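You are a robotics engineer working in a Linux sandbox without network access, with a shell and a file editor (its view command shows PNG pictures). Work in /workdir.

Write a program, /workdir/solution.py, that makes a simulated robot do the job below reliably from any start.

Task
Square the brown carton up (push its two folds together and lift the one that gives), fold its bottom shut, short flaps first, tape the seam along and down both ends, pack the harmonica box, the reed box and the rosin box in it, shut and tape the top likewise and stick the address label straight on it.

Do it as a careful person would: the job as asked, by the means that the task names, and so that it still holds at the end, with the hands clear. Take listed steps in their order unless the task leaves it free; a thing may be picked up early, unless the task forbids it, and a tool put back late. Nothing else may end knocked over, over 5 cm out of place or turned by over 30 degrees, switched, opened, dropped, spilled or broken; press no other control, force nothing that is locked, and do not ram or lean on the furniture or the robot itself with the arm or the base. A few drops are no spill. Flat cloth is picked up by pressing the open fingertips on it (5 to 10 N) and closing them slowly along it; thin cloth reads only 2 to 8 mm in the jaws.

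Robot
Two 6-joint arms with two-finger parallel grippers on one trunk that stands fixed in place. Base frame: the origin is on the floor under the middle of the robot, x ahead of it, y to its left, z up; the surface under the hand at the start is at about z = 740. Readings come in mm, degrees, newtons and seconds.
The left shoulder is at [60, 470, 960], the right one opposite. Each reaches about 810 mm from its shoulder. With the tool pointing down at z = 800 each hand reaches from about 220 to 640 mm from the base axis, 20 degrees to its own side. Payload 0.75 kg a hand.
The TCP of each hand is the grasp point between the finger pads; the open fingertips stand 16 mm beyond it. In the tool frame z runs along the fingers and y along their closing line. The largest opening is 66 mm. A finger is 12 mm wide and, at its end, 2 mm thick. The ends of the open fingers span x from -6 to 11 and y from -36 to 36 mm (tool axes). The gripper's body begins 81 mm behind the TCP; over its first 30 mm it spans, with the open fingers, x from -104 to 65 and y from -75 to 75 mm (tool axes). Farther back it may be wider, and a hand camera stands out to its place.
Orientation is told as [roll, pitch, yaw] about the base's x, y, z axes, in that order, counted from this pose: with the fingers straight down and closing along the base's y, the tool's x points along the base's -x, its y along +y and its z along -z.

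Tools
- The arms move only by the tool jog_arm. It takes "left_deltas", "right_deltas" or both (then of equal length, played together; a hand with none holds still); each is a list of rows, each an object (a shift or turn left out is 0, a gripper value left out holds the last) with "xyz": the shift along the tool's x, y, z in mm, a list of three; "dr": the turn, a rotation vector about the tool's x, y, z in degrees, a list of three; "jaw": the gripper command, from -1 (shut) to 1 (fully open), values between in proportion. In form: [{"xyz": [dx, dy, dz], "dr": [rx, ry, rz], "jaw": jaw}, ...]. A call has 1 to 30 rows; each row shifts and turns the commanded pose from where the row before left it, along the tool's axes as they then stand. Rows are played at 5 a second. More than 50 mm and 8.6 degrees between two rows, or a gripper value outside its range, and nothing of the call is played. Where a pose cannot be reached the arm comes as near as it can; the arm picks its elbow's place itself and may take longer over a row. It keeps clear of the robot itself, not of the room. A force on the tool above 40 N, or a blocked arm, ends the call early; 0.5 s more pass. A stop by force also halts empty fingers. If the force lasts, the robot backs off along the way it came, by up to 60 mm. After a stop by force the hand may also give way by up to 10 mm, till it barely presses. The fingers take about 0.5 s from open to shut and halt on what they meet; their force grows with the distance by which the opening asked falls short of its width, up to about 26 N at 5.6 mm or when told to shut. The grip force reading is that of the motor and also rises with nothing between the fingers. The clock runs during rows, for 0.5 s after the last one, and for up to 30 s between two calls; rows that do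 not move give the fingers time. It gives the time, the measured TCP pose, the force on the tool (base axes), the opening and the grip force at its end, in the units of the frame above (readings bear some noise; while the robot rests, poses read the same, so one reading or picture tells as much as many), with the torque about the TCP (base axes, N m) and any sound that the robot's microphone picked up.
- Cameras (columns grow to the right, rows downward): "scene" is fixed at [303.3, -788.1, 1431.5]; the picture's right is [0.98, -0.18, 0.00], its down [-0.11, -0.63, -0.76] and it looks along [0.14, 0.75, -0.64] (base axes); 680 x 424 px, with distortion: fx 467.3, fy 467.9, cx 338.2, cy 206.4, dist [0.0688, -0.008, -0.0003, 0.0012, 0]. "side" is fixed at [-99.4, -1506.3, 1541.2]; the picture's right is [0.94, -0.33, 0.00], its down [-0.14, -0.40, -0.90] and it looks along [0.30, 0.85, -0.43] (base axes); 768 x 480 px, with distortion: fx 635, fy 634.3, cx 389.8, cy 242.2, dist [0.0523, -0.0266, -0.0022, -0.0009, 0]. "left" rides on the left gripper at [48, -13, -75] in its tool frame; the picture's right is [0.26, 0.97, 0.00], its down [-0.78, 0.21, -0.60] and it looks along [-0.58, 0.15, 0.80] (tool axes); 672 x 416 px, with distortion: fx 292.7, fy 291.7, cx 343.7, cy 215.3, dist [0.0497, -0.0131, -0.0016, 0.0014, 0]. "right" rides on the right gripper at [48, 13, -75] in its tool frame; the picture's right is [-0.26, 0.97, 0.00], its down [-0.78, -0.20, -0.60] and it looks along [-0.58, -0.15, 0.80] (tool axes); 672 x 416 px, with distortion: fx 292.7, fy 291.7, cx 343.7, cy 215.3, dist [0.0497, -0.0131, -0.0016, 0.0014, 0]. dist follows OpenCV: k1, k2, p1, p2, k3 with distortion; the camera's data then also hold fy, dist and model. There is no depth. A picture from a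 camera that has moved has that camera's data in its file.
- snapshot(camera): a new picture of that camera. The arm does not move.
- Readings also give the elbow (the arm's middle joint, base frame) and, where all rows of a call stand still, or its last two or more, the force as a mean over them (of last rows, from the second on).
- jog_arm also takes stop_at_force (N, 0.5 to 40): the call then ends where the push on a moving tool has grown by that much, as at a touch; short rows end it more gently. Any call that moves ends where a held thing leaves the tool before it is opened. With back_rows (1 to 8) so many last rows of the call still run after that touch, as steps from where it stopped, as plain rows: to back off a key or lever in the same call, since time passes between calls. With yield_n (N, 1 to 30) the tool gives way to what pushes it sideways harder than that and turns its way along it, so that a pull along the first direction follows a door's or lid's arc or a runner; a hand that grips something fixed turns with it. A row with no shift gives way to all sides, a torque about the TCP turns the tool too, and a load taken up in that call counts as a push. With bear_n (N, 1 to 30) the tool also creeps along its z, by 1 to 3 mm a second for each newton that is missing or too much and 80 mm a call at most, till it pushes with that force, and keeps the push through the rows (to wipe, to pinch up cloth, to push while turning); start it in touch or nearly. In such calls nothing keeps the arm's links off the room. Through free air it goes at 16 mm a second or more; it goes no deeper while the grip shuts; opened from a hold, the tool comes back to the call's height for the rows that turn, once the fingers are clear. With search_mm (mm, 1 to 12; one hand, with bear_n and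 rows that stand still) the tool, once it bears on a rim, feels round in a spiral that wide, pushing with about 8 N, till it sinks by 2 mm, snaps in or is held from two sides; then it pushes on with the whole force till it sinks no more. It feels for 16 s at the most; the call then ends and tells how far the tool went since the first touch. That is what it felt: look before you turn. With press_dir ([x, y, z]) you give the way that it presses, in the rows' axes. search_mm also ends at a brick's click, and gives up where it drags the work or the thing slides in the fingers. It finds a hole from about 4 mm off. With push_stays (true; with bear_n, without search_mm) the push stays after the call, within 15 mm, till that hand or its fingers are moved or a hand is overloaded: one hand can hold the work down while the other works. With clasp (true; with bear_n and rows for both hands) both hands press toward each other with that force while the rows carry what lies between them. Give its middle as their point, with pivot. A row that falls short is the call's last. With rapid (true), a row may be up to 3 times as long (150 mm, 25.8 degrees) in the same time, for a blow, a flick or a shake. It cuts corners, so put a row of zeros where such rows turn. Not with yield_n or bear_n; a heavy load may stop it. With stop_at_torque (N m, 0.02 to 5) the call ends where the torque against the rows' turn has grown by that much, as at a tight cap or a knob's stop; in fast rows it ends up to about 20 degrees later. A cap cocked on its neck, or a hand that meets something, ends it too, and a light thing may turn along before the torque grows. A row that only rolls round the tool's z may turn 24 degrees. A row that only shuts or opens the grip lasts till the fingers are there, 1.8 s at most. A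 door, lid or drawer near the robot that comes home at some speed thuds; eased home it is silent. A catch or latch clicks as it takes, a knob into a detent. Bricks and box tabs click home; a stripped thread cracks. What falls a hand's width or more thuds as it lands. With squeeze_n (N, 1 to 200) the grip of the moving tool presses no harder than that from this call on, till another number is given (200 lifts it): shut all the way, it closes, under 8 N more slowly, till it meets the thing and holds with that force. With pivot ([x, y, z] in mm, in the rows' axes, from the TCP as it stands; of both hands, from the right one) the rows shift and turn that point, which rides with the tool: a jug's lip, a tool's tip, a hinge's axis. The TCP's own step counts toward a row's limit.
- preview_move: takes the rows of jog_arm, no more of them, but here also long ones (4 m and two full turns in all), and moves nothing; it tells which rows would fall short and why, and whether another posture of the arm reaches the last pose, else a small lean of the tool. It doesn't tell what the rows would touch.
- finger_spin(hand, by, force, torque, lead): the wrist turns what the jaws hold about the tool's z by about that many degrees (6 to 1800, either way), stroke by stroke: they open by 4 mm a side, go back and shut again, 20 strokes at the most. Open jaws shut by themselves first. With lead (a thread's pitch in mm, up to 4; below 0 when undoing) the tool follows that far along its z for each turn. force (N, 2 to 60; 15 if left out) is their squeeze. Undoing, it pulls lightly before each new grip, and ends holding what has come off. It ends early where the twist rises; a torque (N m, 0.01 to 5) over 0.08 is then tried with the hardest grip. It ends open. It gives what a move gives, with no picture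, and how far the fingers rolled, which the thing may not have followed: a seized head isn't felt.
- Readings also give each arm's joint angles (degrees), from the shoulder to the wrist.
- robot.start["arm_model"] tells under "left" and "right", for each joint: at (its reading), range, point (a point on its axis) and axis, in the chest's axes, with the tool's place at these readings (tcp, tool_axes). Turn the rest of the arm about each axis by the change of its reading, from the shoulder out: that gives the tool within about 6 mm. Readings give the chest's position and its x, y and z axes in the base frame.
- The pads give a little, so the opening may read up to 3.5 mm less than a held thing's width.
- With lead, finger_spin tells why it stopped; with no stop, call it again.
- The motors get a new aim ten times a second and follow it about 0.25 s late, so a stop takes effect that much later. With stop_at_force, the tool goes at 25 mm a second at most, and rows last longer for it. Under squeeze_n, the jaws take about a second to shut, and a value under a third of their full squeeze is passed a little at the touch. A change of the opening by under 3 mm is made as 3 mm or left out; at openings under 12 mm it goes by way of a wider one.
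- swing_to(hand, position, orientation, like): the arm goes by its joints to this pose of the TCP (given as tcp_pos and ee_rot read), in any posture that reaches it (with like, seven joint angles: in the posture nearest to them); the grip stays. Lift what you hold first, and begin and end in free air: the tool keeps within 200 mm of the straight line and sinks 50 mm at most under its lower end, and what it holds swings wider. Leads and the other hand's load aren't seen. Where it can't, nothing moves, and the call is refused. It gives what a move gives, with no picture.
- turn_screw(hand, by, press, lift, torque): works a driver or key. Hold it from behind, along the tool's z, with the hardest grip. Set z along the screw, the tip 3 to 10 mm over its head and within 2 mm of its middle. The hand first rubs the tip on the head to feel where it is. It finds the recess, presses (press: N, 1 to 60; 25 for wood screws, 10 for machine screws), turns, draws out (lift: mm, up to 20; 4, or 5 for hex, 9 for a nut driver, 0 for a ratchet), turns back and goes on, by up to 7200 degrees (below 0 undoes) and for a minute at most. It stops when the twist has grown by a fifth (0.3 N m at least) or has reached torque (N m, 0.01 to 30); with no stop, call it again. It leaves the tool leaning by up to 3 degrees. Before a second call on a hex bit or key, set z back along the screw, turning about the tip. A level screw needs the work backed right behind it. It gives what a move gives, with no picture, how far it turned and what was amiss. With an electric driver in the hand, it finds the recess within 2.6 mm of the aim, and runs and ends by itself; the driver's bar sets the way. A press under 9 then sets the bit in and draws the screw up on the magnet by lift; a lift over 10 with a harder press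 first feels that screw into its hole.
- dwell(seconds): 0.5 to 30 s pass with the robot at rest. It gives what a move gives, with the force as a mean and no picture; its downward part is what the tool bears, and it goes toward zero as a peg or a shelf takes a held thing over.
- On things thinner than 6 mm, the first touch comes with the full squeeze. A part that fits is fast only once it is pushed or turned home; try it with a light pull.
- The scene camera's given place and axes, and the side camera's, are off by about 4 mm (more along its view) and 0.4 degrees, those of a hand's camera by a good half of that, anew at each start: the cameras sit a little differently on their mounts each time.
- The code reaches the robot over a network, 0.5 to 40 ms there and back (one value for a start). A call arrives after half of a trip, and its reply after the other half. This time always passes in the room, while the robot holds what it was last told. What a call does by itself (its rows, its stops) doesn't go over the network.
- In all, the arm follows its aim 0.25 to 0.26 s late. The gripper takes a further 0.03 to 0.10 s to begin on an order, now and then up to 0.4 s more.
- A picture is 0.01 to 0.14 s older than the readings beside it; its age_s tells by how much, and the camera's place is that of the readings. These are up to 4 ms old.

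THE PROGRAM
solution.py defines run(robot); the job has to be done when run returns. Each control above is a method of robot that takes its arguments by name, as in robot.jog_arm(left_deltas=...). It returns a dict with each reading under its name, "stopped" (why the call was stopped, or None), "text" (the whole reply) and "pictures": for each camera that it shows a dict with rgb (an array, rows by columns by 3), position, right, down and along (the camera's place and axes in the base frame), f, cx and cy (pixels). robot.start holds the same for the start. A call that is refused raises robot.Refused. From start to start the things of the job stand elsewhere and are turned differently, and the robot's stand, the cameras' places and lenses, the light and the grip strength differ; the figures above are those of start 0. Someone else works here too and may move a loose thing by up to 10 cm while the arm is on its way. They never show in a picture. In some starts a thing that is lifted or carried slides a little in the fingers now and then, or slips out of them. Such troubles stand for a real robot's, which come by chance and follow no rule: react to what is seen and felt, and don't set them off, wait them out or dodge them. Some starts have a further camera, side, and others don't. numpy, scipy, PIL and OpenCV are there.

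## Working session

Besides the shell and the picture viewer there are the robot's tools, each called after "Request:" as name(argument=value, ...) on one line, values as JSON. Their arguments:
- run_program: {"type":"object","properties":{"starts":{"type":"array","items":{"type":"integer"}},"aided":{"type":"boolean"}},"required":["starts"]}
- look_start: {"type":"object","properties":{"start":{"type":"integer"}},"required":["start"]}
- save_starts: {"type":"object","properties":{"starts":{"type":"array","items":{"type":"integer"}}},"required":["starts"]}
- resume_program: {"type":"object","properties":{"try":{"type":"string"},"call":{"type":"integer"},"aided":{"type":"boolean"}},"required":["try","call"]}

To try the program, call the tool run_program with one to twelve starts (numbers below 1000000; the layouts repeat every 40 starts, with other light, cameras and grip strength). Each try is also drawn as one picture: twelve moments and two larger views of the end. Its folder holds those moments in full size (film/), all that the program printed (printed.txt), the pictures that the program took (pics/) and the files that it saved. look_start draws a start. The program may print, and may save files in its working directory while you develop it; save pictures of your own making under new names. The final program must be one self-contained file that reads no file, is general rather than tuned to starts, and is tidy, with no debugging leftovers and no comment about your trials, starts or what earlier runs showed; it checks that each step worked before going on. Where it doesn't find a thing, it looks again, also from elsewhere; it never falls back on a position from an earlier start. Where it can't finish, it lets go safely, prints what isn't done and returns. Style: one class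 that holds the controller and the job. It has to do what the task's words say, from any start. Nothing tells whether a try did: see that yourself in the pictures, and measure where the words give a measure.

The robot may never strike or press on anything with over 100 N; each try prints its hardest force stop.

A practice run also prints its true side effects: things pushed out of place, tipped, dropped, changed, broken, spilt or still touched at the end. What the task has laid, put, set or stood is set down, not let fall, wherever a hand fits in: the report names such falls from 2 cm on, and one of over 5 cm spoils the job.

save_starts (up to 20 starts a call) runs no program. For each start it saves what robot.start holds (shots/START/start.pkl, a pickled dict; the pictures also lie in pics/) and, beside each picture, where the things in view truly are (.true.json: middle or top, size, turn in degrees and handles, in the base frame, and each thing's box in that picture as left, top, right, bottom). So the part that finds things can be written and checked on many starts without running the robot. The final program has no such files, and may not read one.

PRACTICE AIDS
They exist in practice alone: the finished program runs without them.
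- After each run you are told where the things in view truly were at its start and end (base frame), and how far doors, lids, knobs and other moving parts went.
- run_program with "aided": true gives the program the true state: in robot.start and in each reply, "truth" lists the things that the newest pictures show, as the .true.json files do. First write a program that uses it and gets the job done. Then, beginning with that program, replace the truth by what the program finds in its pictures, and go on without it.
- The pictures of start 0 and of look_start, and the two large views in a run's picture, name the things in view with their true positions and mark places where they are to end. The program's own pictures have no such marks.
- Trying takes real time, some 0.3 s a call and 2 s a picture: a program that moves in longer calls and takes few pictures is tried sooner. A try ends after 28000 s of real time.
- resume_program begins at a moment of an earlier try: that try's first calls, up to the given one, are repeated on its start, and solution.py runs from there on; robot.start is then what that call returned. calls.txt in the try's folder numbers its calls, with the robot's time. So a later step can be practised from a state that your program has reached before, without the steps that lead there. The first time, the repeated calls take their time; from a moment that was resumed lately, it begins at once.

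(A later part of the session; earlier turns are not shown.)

```bash
cd /workdir/work/src; cat 20_ctl.py 30_see.py
```

```text
class Packer:
    """Drives the two arms, finds the things in the pictures and does the job."""

    def __init__(self, robot):
        self.robot = robot
        self.last = dict(robot.start)
        self.random = np.random.default_rng(0)
        self.offset = {h: np.zeros(6) for h in HANDS}  # true joint angles minus read ones
        self.bias = {h: np.zeros(6) for h in HANDS}  # where the joints rest beyond what sag() tells
        self.play = {h: np.zeros(6) for h in HANDS}  # the way each joint last moved
        self.burden = {h: (0, np.zeros(3)) for h in HANDS}  # the weight that a hand carries, and its middle
        self.aimed = {h: self.joints(h) for h in HANDS}
        self.command = {h: forward(h, self.drive(h, self.aimed[h], 0)) for h in HANDS}
        self.anchored = {h: False for h in HANDS}  # whether the robot is known to hold self.command
        self.load = {h: np.zeros((0, 4)) for h in HANDS}  # what a hand carries, as balls
        self.mount = {h: seen_from(self.pose(h), camera_pose(robot.start["pictures"][h])) for h in HANDS}
        self.skew = {camera: np.zeros(6) for camera in robot.start["pictures"]}  # how each camera is off its given pose
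        self.grey = {}  # the table's colour in each camera
        self.room = {"table": block((500, 0, TABLE - 200), (2000, 3000, 400)),
                     "shelf": block((-100, 0, 690), (566, 1300, 288)),
                     "wall": block((500, 900, 1000), (3000, 500, 2000))}

    # ---- Moving the arms

    def call(self, name, **arguments):
        reply = getattr(self.robot, name)(**arguments)
        self.last.update(reply)
        return reply

    def joints(self, hand):
        return np.delete(vec(*self.last[hand + "_joint angles"]), 2) + self.offset[hand]

    def pose(self, hand):
        """Where the tool is: its reading, corrected by the joints' offsets."""
        q = self.joints(hand)
        (p0, axes0), (p1, axes1) = forward(hand, q - self.offset[hand]), forward(hand, q)
        roll, pitch, yaw = self.last[hand + "_ee_rot"]
        return self.last[hand + "_tcp_pos"] + p1 - p0, axes1 @ axes0.T @ rz(yaw) @ ry(pitch) @ rx(roll) @ DOWN

    def goal(self, hand):
        return forward(hand, self.aimed[hand])

    def miss(self, hand):
        """How far something keeps the tool from its goal."""
        return self.pose(hand)[0] - self.goal(hand)[0]

    def gap(self, hand):
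        return self.last[hand + "_finger_gap"]

    def drive(self, hand, q, play):
        """The joint command under which the arm comes to rest at q."""
        weight, middle = self.burden[hand]
        return (q - self.offset[hand] - self.bias[hand] - sag(hand, q) + FRICTION_LAG * play
                + give(hand, q, weight * UP, middle))

    def play_joints(self, paths, hold=0, **options):
        """Plays equally long lists of joint angles, one a hand. Raises if the robot stops them."""
        paths = {h: list(qs) + [qs[-1]] * hold for h, qs in paths.items()}
        for first in range(0, len(next(iter(paths.values()))), 30):
            rows = {}
            for hand, qs in paths.items():
                rows[hand + "_deltas"] = []
                for q in qs[first:first + 30]:
                    self.play[hand] = np.clip(self.play[hand] + (q - self.aimed[hand]) * 4, -1, 1)
                    (p0, axes0), (p1, axes1) = self.command[hand], forward(hand, self.drive(hand, q, self.play[hand]))
                    rows[hand + "_deltas"].append({"xyz": (axes0.T @ (p1 - p0)).tolist(),
                                                   "dr": turn_between(axes0, axes1).tolist()})
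                    self.command[hand], self.aimed[hand] = (p1, axes1), q
            try:
                stopped = self.call("jog_arm", **rows, **options)["stopped"]
            except self.robot.Refused as refusal:
                stopped = str(refusal)
            if stopped:
                for hand in paths:
                    self.aimed[hand], self.play[hand], self.anchored[hand] = self.joints(hand), np.zeros(6), False
                    self.command[hand] = forward(hand, self.drive(hand, self.aimed[hand], 0))
                raise RuntimeError("a move was stopped: " + stopped)

    def chain(self, ways, begin, step, angle):
        """Joint angles, a list a hand, from begin along lists of poses in straight lines and small steps. Also gives
        the places of the poses in these lists. None where a pose can't be reached without a jump."""
        paths, marks = {h: [begin[h]] for h in ways}, [0]
        for k in range(len(next(iter(ways.values())))):
            starts = {h: forward(h, paths[h][-1]) for h in ways}
            moves = {h: (ways[h][k][0] - p, turn_between(axes, ways[h][k][1])) for h, (p, axes) in starts.items()}
            full = 1 / math.ceil(max(max(np.linalg.norm(d) / step, np.linalg.norm(w) / angle, 1) - 1e-6
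                                     for d, w in moves.values()))
            done, stride = 0, full
            while done < 1 - 1e-6:
                share, found = min(done + stride, 1), {}
                for h, (p, axes) in starts.items():
                    pose = p + share * moves[h][0], axes @ turn(share * moves[h][1])
                    found[h] = next((q for q in inverse(h, pose) if np.abs(q - paths[h][-1]).max() < 2 * angle + 4), None)
                if any(q is None for q in found.values()):
                    stride /= 2
                    if stride < full / 10:
                        return None
                    continue
                done, stride = share, min(2 * stride, full)
                for h in ways:
                    paths[h].append(found[h])
            marks.append(len(paths[h]) - 1)
        return paths, marks

    def follow(self, ways, step=20, angle=5, **options):
        """Takes one hand or both along lists of poses in straight lines."""
        found = self.chain(ways, self.aimed, step, angle)
        if not found:
            raise RuntimeError("a pose is out of reach")
        self.play_joints({h: path[1:] for h, path in found[0].items()}, **options)

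    def go(self, hand, *poses, **options):
        self.follow({hand: poses}, **options)

    def nudge(self, hand, by, **options):
        self.go(hand, shifted(self.goal(hand), by), **options)

    def settle(self, poses, rounds=2, limit=20):
        """Brings the tools' points to these poses against light loads, by aiming beyond them."""
        for _ in range(rounds):
            beyond = {h: self.goal(h)[0] - self.pose(h)[0] for h in poses}
            if max(np.linalg.norm(self.pose(h)[0] - pose[0]) for h, pose in poses.items()) < 1:
                break
            self.follow({h: [shifted(pose, np.clip(beyond[h], -limit, limit))] for h, pose in poses.items()}, step=6, hold=1)

    def grip(self, gaps, **options):
        """Sets the opening of one hand or both."""
        self.call("jog_arm", **{h + "_deltas": [{"jaw": 2 * g / OPENING - 1}] * 3 for h, g in gaps.items()}, **options)

    def learn(self, hand):
        """In free air: takes what the arm is off its goal into the next commands."""
        self.bias[hand] += 0.6 * np.clip(self.joints(hand) - self.aimed[hand], -3, 3)

    def swing(self, hand, target):
        """In free air: moves the arm by its joints, and so sets its command outright, which rows only add to."""
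        q = self.drive(hand, target, self.play[hand])
        position, axes = forward(hand, q)
        angles = Rotation.from_matrix(axes @ DOWN.T).as_euler("xyz", degrees=True)
        try:
            reply = self.call("swing_to", hand=hand, position=position.tolist(), orientation=angles.tolist(),
                              like=np.insert(q, 2, 0).tolist())
        except self.robot.Refused as refusal:
            self.note("swing refused", refusal)
            return False
        self.aimed[hand], self.command[hand], self.anchored[hand] = target, (position, axes), not reply["stopped"]
        return True

    def adopt(self, hand):
        """Goes on from where the arm is, after it has failed to follow."""
        self.aimed[hand], self.play[hand], self.anchored[hand] = self.joints(hand), np.zeros(6), False
        if not self.swing(hand, self.aimed[hand]):
            raise RuntimeError(f"the {hand} arm doesn't follow")

    # ---- Keeping clear of things

    def balls(self, hand, q, gap=None):
        """The arm and what it carries as balls (x, y, z, radius) in the base frame."""
        (tcp, axes), elbow, wrist, _ = linkage(hand, q)
        finger = FINGER + (0, (self.gap(hand) if gap is None else gap) / 2, 0, 0)
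        tool = np.vstack([finger, finger * (1, -1, 1, 1), GRIPPER, self.load[hand]])
        tool[:, :3] = tcp + tool[:, :3] @ axes.T
        links = np.vstack([np.linspace(wrist, elbow, 7), np.linspace(elbow, SHOULDER[hand], 6)[1:]])
        return np.vstack([tool, np.column_stack([links, np.full(len(links), 45)])])

    def clearance(self, hand, q, ignore=(), other=None, fingers=True, gap=None):
        """The least distance from the arm to the room, to its own upper part and to the other arm's balls."""
        balls = self.balls(hand, q, gap)[0 if fingers else 2 * len(FINGER):]
        nearest = []
        for name, boxes in self.room.items():
            for middle, axes, half in () if name in ignore else boxes:
                out = np.abs((balls[:, :3] - middle) @ axes) - half
                depth = np.linalg.norm(np.maximum(out, 0), axis=1) + np.minimum(out.max(axis=1), 0)
                nearest.append((depth - balls[:, 3]).min())
        column = [(*SHOULDER[h][:2], z, 85) for h in HANDS for z in (860, 930)]
        nearest.append(distance(balls[:-12], np.vstack([balls[-5:], column])) - 10)
        if other is not None:
            nearest.append(distance(balls, other) - 10)
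        return min(nearest)

    def other_arm(self, hand):
        other = LEFT if hand == RIGHT else RIGHT
        return self.balls(other, self.aimed[other])

    def route(self, hand, target):
        """The legs, as pairs of joint angles, of a way through free air to target."""
        start, other = self.aimed[hand], self.other_arm(hand)
        ends = [(forward(hand, q)[0], self.clearance(hand, q, other=other) - 3) for q in (start, target)]

        def clear(q):
            tcp = forward(hand, q)[0]
            need = min([30] + [room + 0.15 * np.linalg.norm(tcp - place) for place, room in ends])
            return self.clearance(hand, q, other=other) >= need

        def free(a, b):
            path = [q for leg in legs(a, b) for q in strides(hand, *leg)]
            return all(clear(q) for q in path[3::4]) and all(clear(q) for q in path)

        def exits(q):
            poses = [shifted(backed(forward(hand, q), back), rise * UP) for back, rise in ((0, 60), (50, 30), (0, 150), (80, 100))]
            return ([c for pose in poses for c in inverse(hand, pose) if np.abs(c - q).max() < 60]
                    + [vec(q[0], -15, 110, *q[3:]), vec(15, -25, 115, *q[3:])])

        nodes, fresh, known = [start, target], exits(start) + exits(target), {}
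        for spread in np.linspace(1, 3, 6):
            nodes += [q for q in fresh if slack(q) > 5 and abs(q[4]) > 14 and clear(q)]
            costs = np.array([[20 + np.abs((b - a) * (2, 2, 1.5, 1, 1, 0.7)).max() + 60 * (a[4] * b[4] < 0) for b in nodes]
                              for a in nodes])
            while True:
                for edge, fine in known.items():
                    costs[edge] *= fine
                before = dijkstra(costs, indices=0, return_predecessors=True)[1]
                if before[1] < 0:
                    break
                edges = [(before[1], 1)]
                while edges[0][0]:
                    edges.insert(0, (before[edges[0][0]], edges[0][0]))
                for i, j in edges:
                    if (i, j) not in known:
                        known[i, j] = known[j, i] = free(nodes[i], nodes[j])
                    if not known[i, j]:
                        break
                else:
                    return [leg for i, j in edges for leg in legs(nodes[i], nodes[j])]
            fresh = [start + self.random.random() * (target - start) + vec(0, -12, -8, 0, 0, 0)
                     + spread * self.random.normal(0, (12, 12, 12, 25, 25, 25)) for _ in range(25)]
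        raise RuntimeError(f"the {hand} arm finds no free way")

    def travel(self, hand, target):
        """Takes the arm through free air to these joint angles."""
        for _ in range(3):
            for straightens, group in itertools.groupby(self.route(hand, target), lambda leg: leg[0][4] * leg[1][4] < 0):
                path = [q for leg in group for q in strides(hand, *leg)]
                if not (straightens and self.swing(hand, path[-1])):
                    self.play_joints({hand: path})
                if np.abs(self.joints(hand) - path[-1]).max() > 12:
                    self.note("astray", self.joints(hand), path[-1])
                    self.adopt(hand)
                    break
            else:
                if not self.anchored[hand]:
                    self.swing(hand, target)
                self.learn(hand)
                return
        raise RuntimeError(f"the {hand} arm doesn't get where it is sent")

    def rate(self, hand, poses, ignore=(), gap=None, other=None):
        """The best way to hold the arm along poses, as a score and the joint angles at each; under 0 it won't do."""
        best = (-1000, None)
        if not all(inverse(hand, pose) for pose in poses):
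            return best
        for first in inverse(hand, poses[0]):
            found = self.chain({hand: poses[1:]}, {hand: first}, 60, 15)
            if not found:
                continue
            path = found[0][hand]
            ease = min(min(slack(q) - 4, abs(q[4]) - 10, (q[2] - 26) * 0.7) for q in path)
            if ease > 0:
                room = min(self.clearance(hand, q, ignore, other, False, gap) for q in path)
                ease = min(ease, room - 3, self.clearance(hand, first, (), other, True, gap) - 5)
            score = ease if ease < 0 else min(ease, 25) + 10 / (1 + np.abs(first - self.aimed[hand]).max() / 100)
            best = max(best, (score, [path[k] for k in found[1]]), key=lambda entry: entry[0])
        return best

    def choose(self, hand, way, options, **checks):
        """Of the options, the one whose poses way(*option) suit the arm best, and the joint angles to begin with."""
        rated = [(*self.rate(hand, way(*option), **checks), option) for option in options]
        score, path, option = max(rated, key=lambda entry: entry[0])
        self.note(hand, "chooses", option, "score %.0f" % score)
        if score < 0:
            raise RuntimeError(f"the {hand} hand has no room or reach for the next move")
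        return option, path[0]

    def ready_both(self, way, options, common=((),), **checks):
        """Takes both arms to the beginning of those poses way(hand, *common option, *own option) that suit them best
        and keep them apart, and gives these."""
        def rated(hand, shared):
            entries = [(*self.rate(hand, way(hand, *shared, *own), **checks), (*shared, *own)) for own in options[hand]]
            return [(score, path, option, [self.balls(hand, q) for q in path])
                    for score, path, option in sorted(entries, key=lambda entry: -entry[0])[:8] if score >= 0]

        def merit(pair):
            room = min(distance(a, b) for a, b in zip(pair[0][3], pair[1][3]))
            return min(pair[0][0], pair[1][0], room - 5) + 0.01 * (pair[0][0] + pair[1][0])

        pairs = [pair for shared in common for pair in itertools.product(rated(LEFT, shared), rated(RIGHT, shared))]
        best = max(pairs, key=merit, default=None)
        if best is None or merit(best) < 0:
            raise RuntimeError("the two hands have no room or reach for the next move")
        self.note("both choose", best[0][2], best[1][2], "score %.0f" % merit(best))
        for hand, entry in zip(HANDS, best):
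            self.travel(hand, entry[1][0])
        return {hand: way(hand, *entry[2]) for hand, entry in zip(HANDS, best)}

    def look(self, hand, target, views):
        """Points a hand's camera at target from the best of views: azimuth, tilt and distance of its line of sight."""
        place, axes = self.mount[hand]

        def way(azimuth, tilt, reach, roll):
            sight = lean(azimuth, tilt, roll)
            tool = sight @ rz(90) @ axes.T
            return [(target - reach * sight[:, 2] - tool @ place, tool)]

        _, q = self.choose(hand, way, [(*view, roll) for view in views for roll in (0, 45, -45, 90, -90, 180)], other=self.other_arm(hand))
        self.travel(hand, q)
        return self.call("snapshot", camera=hand)

    # ---- Finding things

    def snap(self, camera):
        """Takes a picture. Its colours are divided by the table's, and what the dark arms hide is marked."""
        picture = self.call("snapshot", camera=camera)["pictures"][camera]
        view = SimpleNamespace(camera=camera, told=camera_pose(picture), distortion=picture.get("dist", [0] * 5),
                               focal=vec(picture["f"], picture.get("fy", picture["f"])), centre=vec(picture["cx"], picture["cy"]),
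                               read=self.joints(camera) - self.offset[camera] if camera in HANDS else None,
                               rgb=cv2.GaussianBlur(picture["rgb"].astype(np.float32), (0, 0), 0.6))
        if camera in self.grey:
            self.balance(view)
        return view

    def balance(self, view):
        view.balanced, view.likeness = view.rgb / self.grey[view.camera], {}
        dark = (view.balanced.max(axis=2) < 0.5) & (np.ptp(view.balanced, axis=2) < 0.1)
        thick = cv2.morphologyEx(dark.astype(np.uint8), cv2.MORPH_OPEN, np.ones((7, 7)))
        view.hidden = cv2.dilate(thick, np.ones((5, 5))).astype(np.float32)

    def learn_grey(self, views):
        """Takes the colour of the table as each camera sees it."""
        for camera in {view.camera for view in views}:
            colours = np.vstack([self.from_above(view, view.rgb, TABLE)[20:70].reshape(-1, 3) for view in views if view.camera == camera])
            colours = colours[colours.min(axis=1) > 60]
            least_brown = colours[np.argsort(colours[:, 0] / colours[:, 2])]
            self.grey[camera] = np.median(least_brown[len(colours) // 10:len(colours) // 2], axis=0)
        for view in views:
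            self.balance(view)

    def eye(self, view, offset=None, skew=None):
        """Where the camera truly was."""
        skew = self.skew[view.camera] if skew is None else skew
        pose = placed(view.told, (skew[:3], turn(skew[3:])))
        if view.camera not in HANDS:
            return pose
        offset = self.offset[view.camera] if offset is None else offset
        return placed(forward(view.camera, view.read + offset), seen_from(forward(view.camera, view.read), pose))

    def from_above(self, view, image, height, beyond=0):
        """An image of a view, laid out on the level GRID at a height."""
        points = np.column_stack([GRID.reshape(-1, 2), np.full(GRID.size // 2, height)])
        return sample(image, project(view, self.eye(view), points).reshape(GRID.shape), beyond)

    def search(self, sought, views, within=2000, turns=range(0, 360, 6)):
        """Sets a thing that stands level to the place and turn at which the most of it shows its colour."""
        lines = np.array([pair for solid in sought.shape(*sought.extras) for pair in itertools.combinations(0.9 * solid + 0.1 * solid.mean(axis=0), 2)])
        lengths = np.linalg.norm(lines[:, 1] - lines[:, 0], axis=1)
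        lines = lines[self.random.choice(len(lines), 100, p=lengths / lengths.sum())]
        points = lines[:, 0] + self.random.random((100, 1)) * (lines[:, 1] - lines[:, 0])
        heights = np.round(points[:, 2] / 15) * 15 + sought.frame[0][2]
        maps = {}
        for height in set(heights):
            sight = [1 - self.from_above(view, view.hidden, height, 1) for view in views]
            shown = [np.clip(1.6 * self.from_above(view, likeness(view, sought.colour), height) - 0.3, 0, 1) for view in views]
            maps[height] = np.sum(np.multiply(sight, shown), axis=0) / (np.sum(sight, axis=0) + 0.3)
        allowed = np.linalg.norm(GRID - sought.frame[0][:2], axis=2) < within
        best = 0, sought.frame
        for axes in (rz(angle) @ sought.frame[1] for angle in turns):
            score = allowed * sum(cv2.warpAffine(maps[height], vec((1, 0, -y), (0, 1, -x)), GRID.shape[1::-1])
                                  for height, (x, y, _) in zip(heights, points @ axes.T / CELL)) / len(points)
            if score.max() > best[0]:
                best = score.max(), (vec(*GRID.reshape(-1, 2)[score.argmax()], sought.frame[0][2]), axes)
        sought.frame = best[1]
        return best[0]

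    def fit(self, things, views, reaches=(14, 7, 4, 3), calibrate=False):
        """Moves things, and if asked the cameras and the joints' offsets, till their outlines lie on the pictures' edges."""
        cameras = sorted(self.grey) if calibrate else []
        spreads = ([each.spread for each in things] + [OFFSET_SPREAD] * 2 * calibrate
                   + [SKEW_SPREAD[int(camera in HANDS)] for camera in cameras])
        spread, splits = np.concatenate(spreads), np.cumsum([len(s) for s in spreads])[:-1]
        given = [(each.frame, each.extras) for each in things]

        def state(unknowns):
            values = np.zeros(len(spread))
            values[spread > 0] = unknowns * spread[spread > 0]
            values = np.split(values, splits)
            poses = [((frame[0] + v[:3], turn(v[3:6]) @ frame[1]), extras + v[6:]) for (frame, extras), v in zip(given, values)]
            return poses, dict(zip(HANDS, values[len(things):])), dict(zip(cameras, values[len(things) + 2:]))

        def scene(unknowns):
            poses, offsets, skews = state(unknowns)
            return ([[frame[0] + solid @ frame[1].T for solid in each.shape(*extras)] for each, (frame, extras) in zip(things, poses)],
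                    [self.eye(view, offsets.get(view.camera), skews.get(view.camera)) for view in views])

        def misses(unknowns):
            solids, eyes = scene(unknowns)
            corners = [np.vstack(shape) for shape in solids]
            errors = np.concatenate([[]] + [((project(views[v], eyes[v], corners[t][i] + share * (corners[t][j] - corners[t][i]))
                                              - pixels) * outward).sum(axis=1) for t, v, i, j, share, pixels, outward in matches])
            soft = 0.3 + reach / 8
            return np.concatenate([np.sign(errors) * soft * np.sqrt(np.log1p((errors / soft) ** 2)), unknowns])

        unknowns = np.zeros(np.count_nonzero(spread))
        if calibrate:
            unknowns[-6 * (2 + len(cameras)):] = (np.concatenate([self.offset[h] for h in HANDS] + [self.skew[c] for c in cameras])
                                                  / spread[-6 * (2 + len(cameras)):])
        for reach in reaches:
            solids, eyes = scene(unknowns)
            matches, counts = [], np.zeros((len(things), 2))
            for (t, each), (v, view) in itertools.product(enumerate(things), enumerate(views)):
                i, j, share = outline(solids[t], eyes[v], 8 / view.focal[0])
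                if not len(i):
                    continue
                corners = np.vstack(solids[t])
                pixels, ahead = (project(view, eyes[v], corners[i] + s * (corners[j] - corners[i])) for s in (share, share + 0.01))
                outward = (ahead - pixels)[:, ::-1] * (1, -1) / (np.linalg.norm(ahead - pixels, axis=1, keepdims=True) + 1e-9)
                away, found, in_sight = edges(view, each.colour, pixels, outward, reach)
                counts[t] += np.sum(found & in_sight & (np.abs(away) < 1.5)), np.sum(in_sight)
                matches.append((t, v, *[a[found] for a in (i, j, share, pixels + away[:, None] * outward, outward)]))
            unknowns = least_squares(misses, unknowns, max_nfev=8, diff_step=None).x
        poses, offsets, skews = state(unknowns)
        for each, pose, (agreeing, in_sight) in zip(things, poses, counts):
            (each.frame, each.extras), each.agreement = pose, agreeing / (in_sight + 5)
        for hand, offset in offsets.items():
            self.aimed[hand], self.offset[hand] = self.aimed[hand] + offset - self.offset[hand], offset
        self.skew.update(skews)
        self.debug = matches, misses(unknowns), scene(unknowns)
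```

```bash
cd /workdir/work/src; cat 50_square.py 52_stand.py 55_clasp.py 58_pack.py 60_fold.py 70_tape.py 80_label.py
```

```text
    # ---- Squaring the carton

    def square_up(self, fold, yaw, shift, over=138):
        """Opens the flat carton whose left fold is at fold, its tube along yaw, and sets its creases square."""
        axes = rz(yaw)

        def at(x, y, z):
            return vec(*fold, TABLE) + axes @ vec(x, y, z)

        def stop(roll, push=0.35, slid=0, back=0, up=0):
            """The left fingertips on the table against the left fold."""
            return tip_at(at(-14 * push, 2 - 10 * push - slid + back, up - 4), lean(yaw - 85, 33 + slid / 3.5, roll))

        def poke(angle, push, back=0, up=0):
            """The right fingertips' corner against the right fold, which is raised by angle."""
            tool = lean(yaw + np.interp(angle, (10, 45), (65, 80)), np.interp(angle, (10, 50), (40, 45)))
            return tip_at(at(-6 * push, -240 - 171 * cos(angle) + 26 * push * cos(angle / 2) - back,
                             171 * sin(angle) - 26 * push * sin(angle / 2) + up - 0.5), tool)

        def fork(roll, angle, slid=0, push=0.35, back=0, up=0):
            """The open right fingers astride the raised fold."""
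            tool = lean(yaw + 90, 18, roll)
            lower = vec(0, -240 - slid - 170 * cos(angle) - 3 * sin(angle) + 20 * cos(max(angle, 72)) / sin(max(angle, 72)),
                        170 * sin(angle) - 14)
            upright = np.interp(angle, (70, 82), (0, 1))
            press = ((1 - upright) * 26 * push * vec(-0.2, cos(angle / 2), -0.35 * sin(angle / 2))
                     + upright * vec(0, 1, -7))
            return at(*lower + press + vec(0, 33 * cos(18) - back, 33 * sin(18) + up)) - tool @ vec(2, 0, 16), tool

        self.grip({LEFT: 0, RIGHT: 0})
        (roll,), q = self.choose(LEFT, lambda r: [stop(r, 0, 0, 12, 40), stop(r, 0, 0, 12, 4), stop(r, 0, shift, 0, 4)],
                                 [(90,), (-90,)], ignore=("carton",))
        self.travel(LEFT, q)
        _, q = self.choose(RIGHT, lambda: [poke(0, 0, 14, 40), poke(0, 0), poke(30, 0), poke(65, 0)], [()], ignore=("carton",))
        self.travel(RIGHT, q)
        self.follow({LEFT: [stop(roll, 0, 0, 12), stop(roll, 0)], RIGHT: [poke(0, 0, 14), poke(0, 0)]}, step=6)
        self.show("in")
        angles = [0, 4, 8, 16, 25, 35, 45, 55, 65, 55, 45, 35, 25]
        pushes = np.interp(angles, (8, 25), (1.2, 0.3))
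        self.follow({LEFT: [stop(roll, p) for p in pushes], RIGHT: [poke(a, p) for a, p in zip(angles, pushes)]}, step=8)
        self.go(RIGHT, poke(25, 0, 20, 8), step=8)
        self.go(RIGHT, poke(25, 0, 30, 60))
        self.show("free")
        rest = 14
        self.grip({RIGHT: OPENING})
        (twist,), q = self.choose(RIGHT, lambda r: [fork(r, rest, 0, 0, 30, 60), fork(r, rest, 0, 0, 25, 8), fork(r, 45), fork(r, 70),
                                                    fork(r, 70, shift), fork(r, 100, shift), fork(r, over, shift)],
                                  [(90,), (-90,)], ignore=("carton",))
        self.travel(RIGHT, q)
        self.go(RIGHT, fork(twist, rest, 0, 0, 25, 8))
        self.go(RIGHT, fork(twist, rest, 0, 0, 0, 3), *[fork(twist, a) for a in np.linspace(rest, 70, 10)[1:]], step=8)
        self.show("70")
        self.follow({LEFT: [stop(roll, 0, shift, 0, 4)], RIGHT: [fork(twist, 70, shift)]}, step=8)
        self.show("shift")
        self.go(RIGHT, *[fork(twist, a, shift) for a in (76, 82, 87)], step=8)
        lead, moved = 0, 0
        for _ in range(3):
            self.show("87")
            moved = (self.miss(LEFT) @ axes)[1] + 2
            lead = moved - (self.miss(RIGHT) @ axes)[1]
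            self.go(RIGHT, fork(twist, 87, shift - lead), step=8)
        self.show("87"); self.save("s1")
        self.follow({LEFT: [stop(roll, 0, shift, 30, 20), stop(roll, 0, shift, 90, 70)],
                     RIGHT: [fork(twist, 92, shift - lead), fork(twist, 100, shift - (lead + moved) / 2)]}, step=10)
        shift -= moved
        self.show("100")
        self.go(LEFT, stop(roll, 0, shift, 210, 190))
        self.go(RIGHT, *[fork(twist, a, shift) for a in (104, 110)], step=8)
        self.show("110")
        slide = lambda a: shift + max(0, 170 * (cos(110) - cos(a)))
        self.go(RIGHT, *[fork(twist, a, slide(a)) for a in np.linspace(110, over, 8)], step=6)
        shift = slide(over)
        self.show("over")
        for _ in range(2):
            self.call("dwell", seconds=30)
        self.show("dwelt")
        self.go(RIGHT, *[fork(twist, a, shift) for a in np.linspace(over, 88, 10)], fork(twist, 88, shift, 0, 20, 45), step=8)
        self.show("free"); self.save("s2")

    def stand_up(self, middle, yaw, place, new_yaw):
        """Takes the lying tube by its upper near flap and stands it at place, that end up."""
        def tipped(pitch, lift):
            """The tube pitched up over its far lower edge, which is drawn to its place on the way."""
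            late = max(pitch, 60)
            frame = rz(yaw + (late - 60) / 30 * wrap(new_yaw - yaw))
            first = vec(*middle, 0) + rz(yaw) @ vec(0, -TALL, 0)
            last = vec(*place, 0) + frame @ (vec(0, -BREADTH, 0) + rx(90 - late) @ vec(0, 2 * BREADTH, 2 * TALL))
            axes = frame @ rx(90 - pitch)
            centre = first + min(pitch / 50, 1) * (last - first) - axes @ vec(0, BREADTH, TALL)
            return vec(*centre[:2], TABLE + BREADTH * cos(pitch) + TALL * sin(pitch) + lift), axes

        def hold(box, along, tilt, roll, back=0):
            tool = lean(0, tilt, roll)
            flap = placed(box, (vec(0, BREADTH - 2, WALL), rx(-8)))
            return placed(flap, (vec(along, 0, TALL - WALL - 11) - back * tool[:, 2], tool))

        track = [tipped(*step) for step in ((0, 0), (10, 2), (20, 3), (30, 4), (40, 6), (50, 8), (60, 8), (68, 5), (76, 4), (84, 3), (90, 0))]

        def way(*option):
            return [hold(track[0], *option, 50), *[hold(box, *option) for box in track], hold(track[-1], *option, 50)]

        self.grip({LEFT: 48})
        option, q = self.choose(LEFT, way, [(*spot, roll) for spot in ((-55, 50), (-70, 40), (-70, 30)) for roll in (0, 180)], ignore=("carton",))
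        self.travel(LEFT, q)
        poses = way(*option)
        self.go(LEFT, poses[1], step=10)
        self.show("at")
        self.grip({LEFT: 0})
        for k in (3, 5, 7, 9, 11):
            self.go(LEFT, *poses[k - 1:k + 1], step=10, angle=3)
            self.show("tip")
        self.grip({LEFT: 40})
        self.go(LEFT, poses[-1], step=10)
        self.show("free")

    # ---- Moving the whole carton

    @staticmethod
    def clasp(hand, tilt, roll, box, off=0, force=12):
        """A hand's pose with its open fingertips on the short wall of its side, level with the origin of box."""
        inward = vec(-SIDE[hand], 0, 0)
        pose = touching(-(LENGTH + off) * inward, lean(90 + 90 * SIDE[hand], tilt, roll), inward)
        return pressing(hand, placed(box, pose), (0 if off else force) * box[1] @ inward)

    def clasp_along(self, track, hold, options, common=((),)):
        """Takes the carton between the hands along track, its frames. hold(hand, frame, off, *option) is a hand's pose."""
        def way(hand, *option):
            steps = [(shifted(track[0], 15 * UP), 25), (track[0], 4), *[(box, 0) for box in track],
                     (track[-1], 6), (shifted(track[-1], 15 * UP), 25)]
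            return [hold(hand, *step, *option) for step in steps]

        self.grip({h: OPENING for h in HANDS})
        ways = self.ready_both(way, {h: options for h in HANDS}, common, ignore=("carton",))
        self.follow(part(ways, 1, 3), step=6)
        self.show("clasp")
        self.follow(part(ways, 3, -3), step=9, angle=4)
        self.show("carried")
        self.follow(part(ways, -3), step=6)
        self.show("free")

    def swivel(self, top, before, yaw, after):
        """Slides the carton along its seam, turns it on the spot to yaw, and slides it along its seam again."""
        spot = top[0] - 45 * UP + before * top[1][:, 0]
        swing = turn_between(top[1], rz(yaw))[2]
        track = [shifted(top, -45 * UP), *[(spot, top[1] @ rz(share * swing)) for share in (0, 0.5, 1)],
                 (spot + after * rz(yaw)[:, 0], rz(yaw))]
        self.clasp_along(track, lambda hand, box, off, tilt, roll: self.clasp(hand, tilt, roll, box, off, 9),
                         list(itertools.product((30, 42, 55), (0, 180))))

    def shove(self, top, place):
        """Slides the upright carton to place, held between the finger pads: first along its seam, then across."""
        first = vec(*top[0][:2], TABLE + 72)
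        way = vec(*place, TABLE + 74) - first
        track = [(p, top[1]) for p in (first, first + top[1][:, 0] * (way @ top[1][:, 0]), first + way)]
        self.clasp_along(track, lambda hand, box, off: self.clasp(hand, 78, 0, box, off), [()])

    def turn_over(self, top, place):
        """Lifts the taped carton between the finger pads, rolls it over and sets it down at place."""
        first, last = top[0] - 72 * UP, vec(*place, TABLE + 72)
        aloft = vec(*(first + last)[:2] / 2, TABLE + 225)
        steps = [(first, 0), (first + 90 * UP, 0), *[(aloft, over) for over in np.linspace(0, 180, 9)],
                 *[(last + up * UP, 180) for up in (100, 15, -2)]]

        def hold(hand, step, off, sense, skew):
            middle, over = step
            return self.clasp(hand, 90 - 12 * cos(over), 180, (middle, top[1] @ rx(sense * over + skew)), off)

        self.clasp_along(steps, hold, [(0,), (18,), (-18,)], [(1,), (-1,)])

    # ---- Moving the small boxes

    def carry(self, hand, name, frame, routes):
        """Takes the box that lies at frame and sets it down along the best of routes: lists of its poses."""
        size = ITEMS[name]
        self.room.pop(name, None)

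        def grasp(tilt, roll):
            return tip_at((0, 0, 8 - size[2] / 2), lean(0, tilt, roll))

        def score(poses, gap):
            return self.rate(hand, poses, gap=gap, other=self.other_arm(hand))

        plans = []
        for hold in itertools.starmap(grasp, itertools.product((0, 12, -12, 22, -22, 40, -40), (0, 180))):
            tool = placed(frame, hold)
            first, path = score([shifted(tool, 70 * UP), tool], OPENING)
            for route in routes if first > 0 else ():
                poses = [placed(pose, hold) for pose in route]
                second, later = score(poses, size[1] + 10)
                if second > 0:
                    plans.append((min(first, second) + 0.05 * (first + second), path[0], tool, later[0], poses, hold, route))
        if not plans:
            raise RuntimeError(f"the {hand} hand finds no way to move the {name}")
        merit, q, tool, later, poses, hold, route = max(plans, key=lambda plan: plan[0])
        self.note(name, hold[1][:, 2], "score %.0f" % merit)
        self.grip({hand: OPENING})
        self.travel(hand, q)
        self.go(hand, shifted(tool, 30 * UP))
        self.settle({hand: shifted(tool, 30 * UP)})
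        self.nudge(hand, -30 * UP, step=8)
        self.grip({hand: 0}, squeeze_n=10)
        self.show("gripped", ("scene",))
        self.load[hand] = np.array([(*seen_from(hold, (vec(x, 0, 0), np.eye(3)))[0], size[1] / 2)
                                    for x in np.linspace(size[1] - size[0], size[0] - size[1], 3) / 2])
        self.go(hand, shifted(tool, 70 * UP), step=10)
        self.travel(hand, later)
        self.settle({hand: poses[0]})
        beyond = self.goal(hand)[0] - poses[0][0]
        poses = [shifted(pose, beyond) for pose in poses]
        self.go(hand, *poses[1:-1], step=12)
        self.go(hand, poses[-1], step=5)
        self.show("down", ("scene",))
        self.grip({hand: size[1] + 8}, squeeze_n=200)
        self.load[hand] = np.zeros((0, 4))
        self.go(hand, *poses[-2::-1], step=12)
        self.show("out", ("scene",))
        return route[-1]

    def pack(self, top, frames):
        """Sets the two long boxes side by side in the middle of the carton and the small one across them."""
        for k, (x, y) in enumerate(((1, 0), (-1, 0), (0, 1), (0, -1))):
            self.room[f"side {k}"] = block(placed(top, (vec(x * LENGTH, y * BREADTH, -8) - 2 * vec(x, y, 0), np.eye(3)))[0],
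                                           (4 + 243 * abs(y), 4 + 173 * abs(x), 188), heading(top[1][:, 0]))
        del self.room["carton"]
        for name, side, level in (("reed box", 1, 0), ("harmonica box", -1, 0), ("rosin box", 0, 29)):
            _, width, height = ITEMS[name]
            rest = level - 95 + width / 2 * sin(15 * abs(side)) + height / 2 * cos(15 * side)
            steps = [(0, 135, 0), (0, 20, 0), (0, -40 + level, 0), (28, -48 + level, 15), (28, rest, 15)]
            routes = [[placed(top, (vec(0, y * side, z), rx(roll * side) @ rz(about))) for y, z, roll in steps] for about in (0, 180)]
            self.carry(LEFT, name, frames[name], routes)
        for k in range(4):
            del self.room[f"side {k}"]

    # ---- Folding the flaps

    def fold_short(self, top, over=150):
        """Folds in both short flaps of the opening top, so far and for so long that they spring back to level."""
        def push(hand, angle, roll, back=0):
            end = SIDE[hand]
            normal = vec(end * cos(angle), 0, sin(angle))
            point = vec(end * 120, 0, -3.5) + 64 * vec(-end * sin(angle), 0, cos(angle)) + (3.5 + back) * normal
            tool = lean(90 + 90 * end, np.interp(angle, (95, 150), (42, 8)), roll)
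            return placed(top, touching(point, tool, -normal))

        def way(hand, roll):
            return [shifted(push(hand, 0, roll, 15), 45 * UP), push(hand, 0, roll, 12),
                    *[push(hand, a, roll) for a in np.linspace(0, over, 10)],
                    push(hand, 120, roll, 5), push(hand, 95, roll, 10), backed(push(hand, 90, roll, 30), 70)]

        self.grip({h: 0 for h in HANDS})
        ways = self.ready_both(way, {h: [(0,), (180,)] for h in HANDS}, ignore=("carton",))
        self.follow(part(ways, 1, -3), step=8)
        for seconds in (4, 8, 16):
            self.settle({h: ways[h][-4] for h in HANDS})
            self.call("dwell", seconds=seconds)
        self.show("dwelt", ("scene",))
        self.follow(part(ways, -3), step=12)
        self.show("free")

    def fold_long(self, top, side, angle=80):
        """Takes a long flap by its left edge and turns it in, pressing the carton on the table meanwhile."""
        def pinch(angle, tilt, roll, back=0):
            flap = placed(top, (vec(0, side * (BREADTH - 1.75), 0), rx(side * angle)))
            return placed(flap, (vec(-LENGTH + 14 - back, 0, 64), lean(0, tilt, roll)))

        angles = np.linspace(0, angle, 9)

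        def way(*option):
            return [pinch(0, *option, 55), *[pinch(a, *option) for a in angles], pinch(0.5 * angle, *option),
                    pinch(0.5 * angle, *option, 55)]

        self.grip({LEFT: 36})
        option, q = self.choose(LEFT, way, itertools.product((85, 75), (0, 180)), ignore=("carton",))
        self.travel(LEFT, q)
        self.go(LEFT, pinch(0, *option), step=8)
        self.show("at")
        self.grip({LEFT: 0})
        self.show("pinched")
        forces = np.interp(angles, (0, 20, 45, 80), (8, 9, 5, 2.5))
        for a, f in zip(angles, forces):
            self.go(LEFT, pressing(LEFT, pinch(a, *option), -f * UP, (0, 0, 0)), step=8)
            self.show("%d" % a, ("scene",))
        self.go(LEFT, *[pinch(a, *option) for a in (0.75 * angle, 0.5 * angle)], step=8)
        self.grip({LEFT: 36})
        self.go(LEFT, way(*option)[-1], step=10)
        self.show("free")

    def hold_shut(self, top, force=14):
        """Presses the near long flap down with the right hand, then both with the open left fingers astride the seam."""
        def helper(tilt, roll, angle, back=0):
            normal = vec(0, -cos(angle), sin(angle))
            point = vec(70, 1.75 - BREADTH, 0) + 58 * vec(0, sin(angle), cos(angle)) + (1.75 + back) * normal
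            return placed(top, touching(point, lean(90, tilt, roll), -normal))

        def press(tilt, roll, height, force=0):
            pose = placed(top, tip_at((-75, np.interp(height, (5, 52), (0, 13)), 2 + height), lean(0, tilt, roll)))
            return pressing(LEFT, pose, -force * UP)

        def way(hand, *option):
            if hand == LEFT:
                return [press(*option, 95)] * 6 + [press(*option, height) for height in (52, 25, 0)]
            return [shifted(helper(*option, 30, 20), 35 * UP), *[helper(*option, a) for a in (35, 50, 65, 78, 88, 88, 88, 88)]]

        self.grip({LEFT: OPENING, RIGHT: 0})
        ways = self.ready_both(way, {LEFT: list(itertools.product((35, 45), (0, 180))),
                                     RIGHT: list(itertools.product((25, 40), (0, 180)))}, ignore=("carton",))
        self.follow(part(ways, 1, 6), step=8)
        self.settle({RIGHT: ways[RIGHT][5]})
        self.show("near")
        self.go(LEFT, *ways[LEFT][6:], step=8)
        self.go(LEFT, pressing(LEFT, ways[LEFT][-1], -force * UP), step=6)
        self.show("both")
        self.nudge(RIGHT, 60 * UP)
        self.show("held")

    # ---- Taping

    def take_gun(self, gun):
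        """Takes the gun, which lies on its side in the frame gun, by its handle."""
        self.on_gun = vec(-38, -16.5, -3), lean(0, 45, 180)
        grasp = placed(gun, self.on_gun)
        self.grip({RIGHT: 50})
        _, q = self.choose(RIGHT, lambda: [shifted(grasp, 70 * UP), grasp], [()], ignore=("gun",))
        self.travel(RIGHT, q)
        self.go(RIGHT, shifted(grasp, 35 * UP))
        self.go(RIGHT, grasp, step=8)
        self.settle({RIGHT: grasp})
        self.show("at gun")
        self.grip({RIGHT: 0})
        self.burden[RIGHT] = 4.5, vec(25, -17, 26)
        self.load[RIGHT] = np.column_stack([(GUN[:, :3] - self.on_gun[0]) @ self.on_gun[1], GUN[:, 3]])
        self.go(RIGHT, shifted(grasp, 30 * UP), shifted(grasp, 150 * UP), step=8)
        del self.room["gun"]
        self.show("lifted")

    def rolling(self, top, x, z, pitch, force=(0, 0), y=0):
        """The right hand's pose with the gun's roller at x along the seam and z over the flaps, pushing with force."""
        axes = ry(pitch) @ rx(90)
        pose = placed(placed(top, (vec(x, y, z) - axes @ ROLLER, axes)), self.on_gun)
        return pressing(RIGHT, pose, top[1] @ vec(force[0], 0, force[1]), (ROLLER - self.on_gun[0]) @ self.on_gun[1])

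    def tape(self, top):
        """With the left hand on the shut flaps: tapes up the right end, along the seam and down the left end."""
        end = LENGTH + 11
        first = [(end + 30, -47, 88), (end, -47, 88), (end, -47, 88, (-5, 0)), (end, -5, 88, (-5, 0)), (end, 4, 86, (-2.5, 0)),
                 (end - 7, 15, 84), (LENGTH - 12, 14, 80, (0, -3)), (LENGTH - 25, 14, 80, (0, -6)), (5, 14, 80, (0, -6))]
        second = [(20 - LENGTH, 14, 66, (0, -6)), (-LENGTH - 4, 13, 56, (0, -3)), (-end - 9, 6, 45), (-end - 7, -6, 36),
                  (-end, -10, 32, (5, 0)), (-end, -48, 32, (5, 0))]
        cut = [(-end - 2, -48, 48), (-end - 10, -48, 66), (-end - 60, -40, 70), (-end - 60, 50, 70)]
        first, second, cut = ([self.rolling(top, *step) for step in steps] for steps in (first, second, cut))

        def aside(azimuth, tilt, roll, height=0):
            return placed(top, tip_at((-10, 60 + height / 2, 2 + height), lean(azimuth, tilt, roll)))

        _, q = self.choose(RIGHT, lambda: first + second + cut, [()], ignore=("carton",))
        self.travel(RIGHT, q)
        self.settle({RIGHT: first[0]})
        self.go(RIGHT, *first[1:3], step=5, hold=2)
        self.show("on"); self.roller(top)
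        self.go(RIGHT, *first[3:], step=6)
        self.show("half"); self.roller(top)
        self.go(LEFT, shifted(self.pose(LEFT), 15 * UP), placed(top, tip_at((-130, 30, 60), lean(-10, 45, 0))), step=10)
        self.grip({LEFT: 0})
        option, q = self.choose(LEFT, lambda *o: [aside(*o, 30), aside(*o)], itertools.product((-45, -60, -75), (50, 60), (0, 180)),
                                ignore=("carton",), other=self.other_arm(LEFT))
        self.travel(LEFT, q)
        self.go(LEFT, aside(*option), pressing(LEFT, aside(*option), -12 * UP), step=6)
        self.save("t1")
        self.go(RIGHT, *second, step=6)
        self.show("second", ("side",)); self.roller(top)
        for pose in cut:
            self.go(RIGHT, pose, step=10); self.roller(top)
        self.go(LEFT, aside(*option, 50), step=10)
        self.show("free")

    def return_gun(self, gun):
        grasp = placed(gun, self.on_gun)
        _, q = self.choose(RIGHT, lambda: [shifted(grasp, 90 * UP), shifted(grasp, 45 * UP)], [()])
        self.travel(RIGHT, q)
        self.go(RIGHT, shifted(grasp, 20 * UP))
        self.go(RIGHT, grasp, step=5)
        self.burden[RIGHT], self.load[RIGHT] = (0, np.zeros(3)), np.zeros((0, 4))
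        self.go(RIGHT, grasp, hold=1)
        self.show("down")
        self.grip({RIGHT: 50})
        self.go(RIGHT, shifted(grasp, 70 * UP), step=10)
        self.room["gun"] = blocks(gun, *GUN_BOXES)
        self.show("back")

    # ---- The label

    def take_label(self, label):
        """Pinches the label's free end, whose middle is the origin of label, and peels it off the feeder."""
        def pinch(tilt, roll, back=0, up=0):
            tool = lean(0, tilt, roll)
            return placed(label, (vec(15 - back, 0, up) - tool @ vec(2, 0, 16), tool))

        def way(*option):
            return [pinch(*option, 35, 25), pinch(*option, 25), pinch(*option), pinch(*option, 0, 30), pinch(*option, 25, 100)]

        self.grip({LEFT: 22})
        option, q = self.choose(LEFT, way, itertools.product((65, 55, 45), (90, -90)), ignore=("feeder",))
        self.travel(LEFT, q)
        poses = way(*option)
        self.go(LEFT, poses[1], step=8)
        self.settle({LEFT: poses[1]})
        self.nudge(LEFT, poses[2][0] - poses[1][0], step=6)
        self.show("at label")
        self.grip({LEFT: 0})
        self.show("pinched")
        self.go(LEFT, *poses[3:], step=6)
        self.show("peeled")
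```

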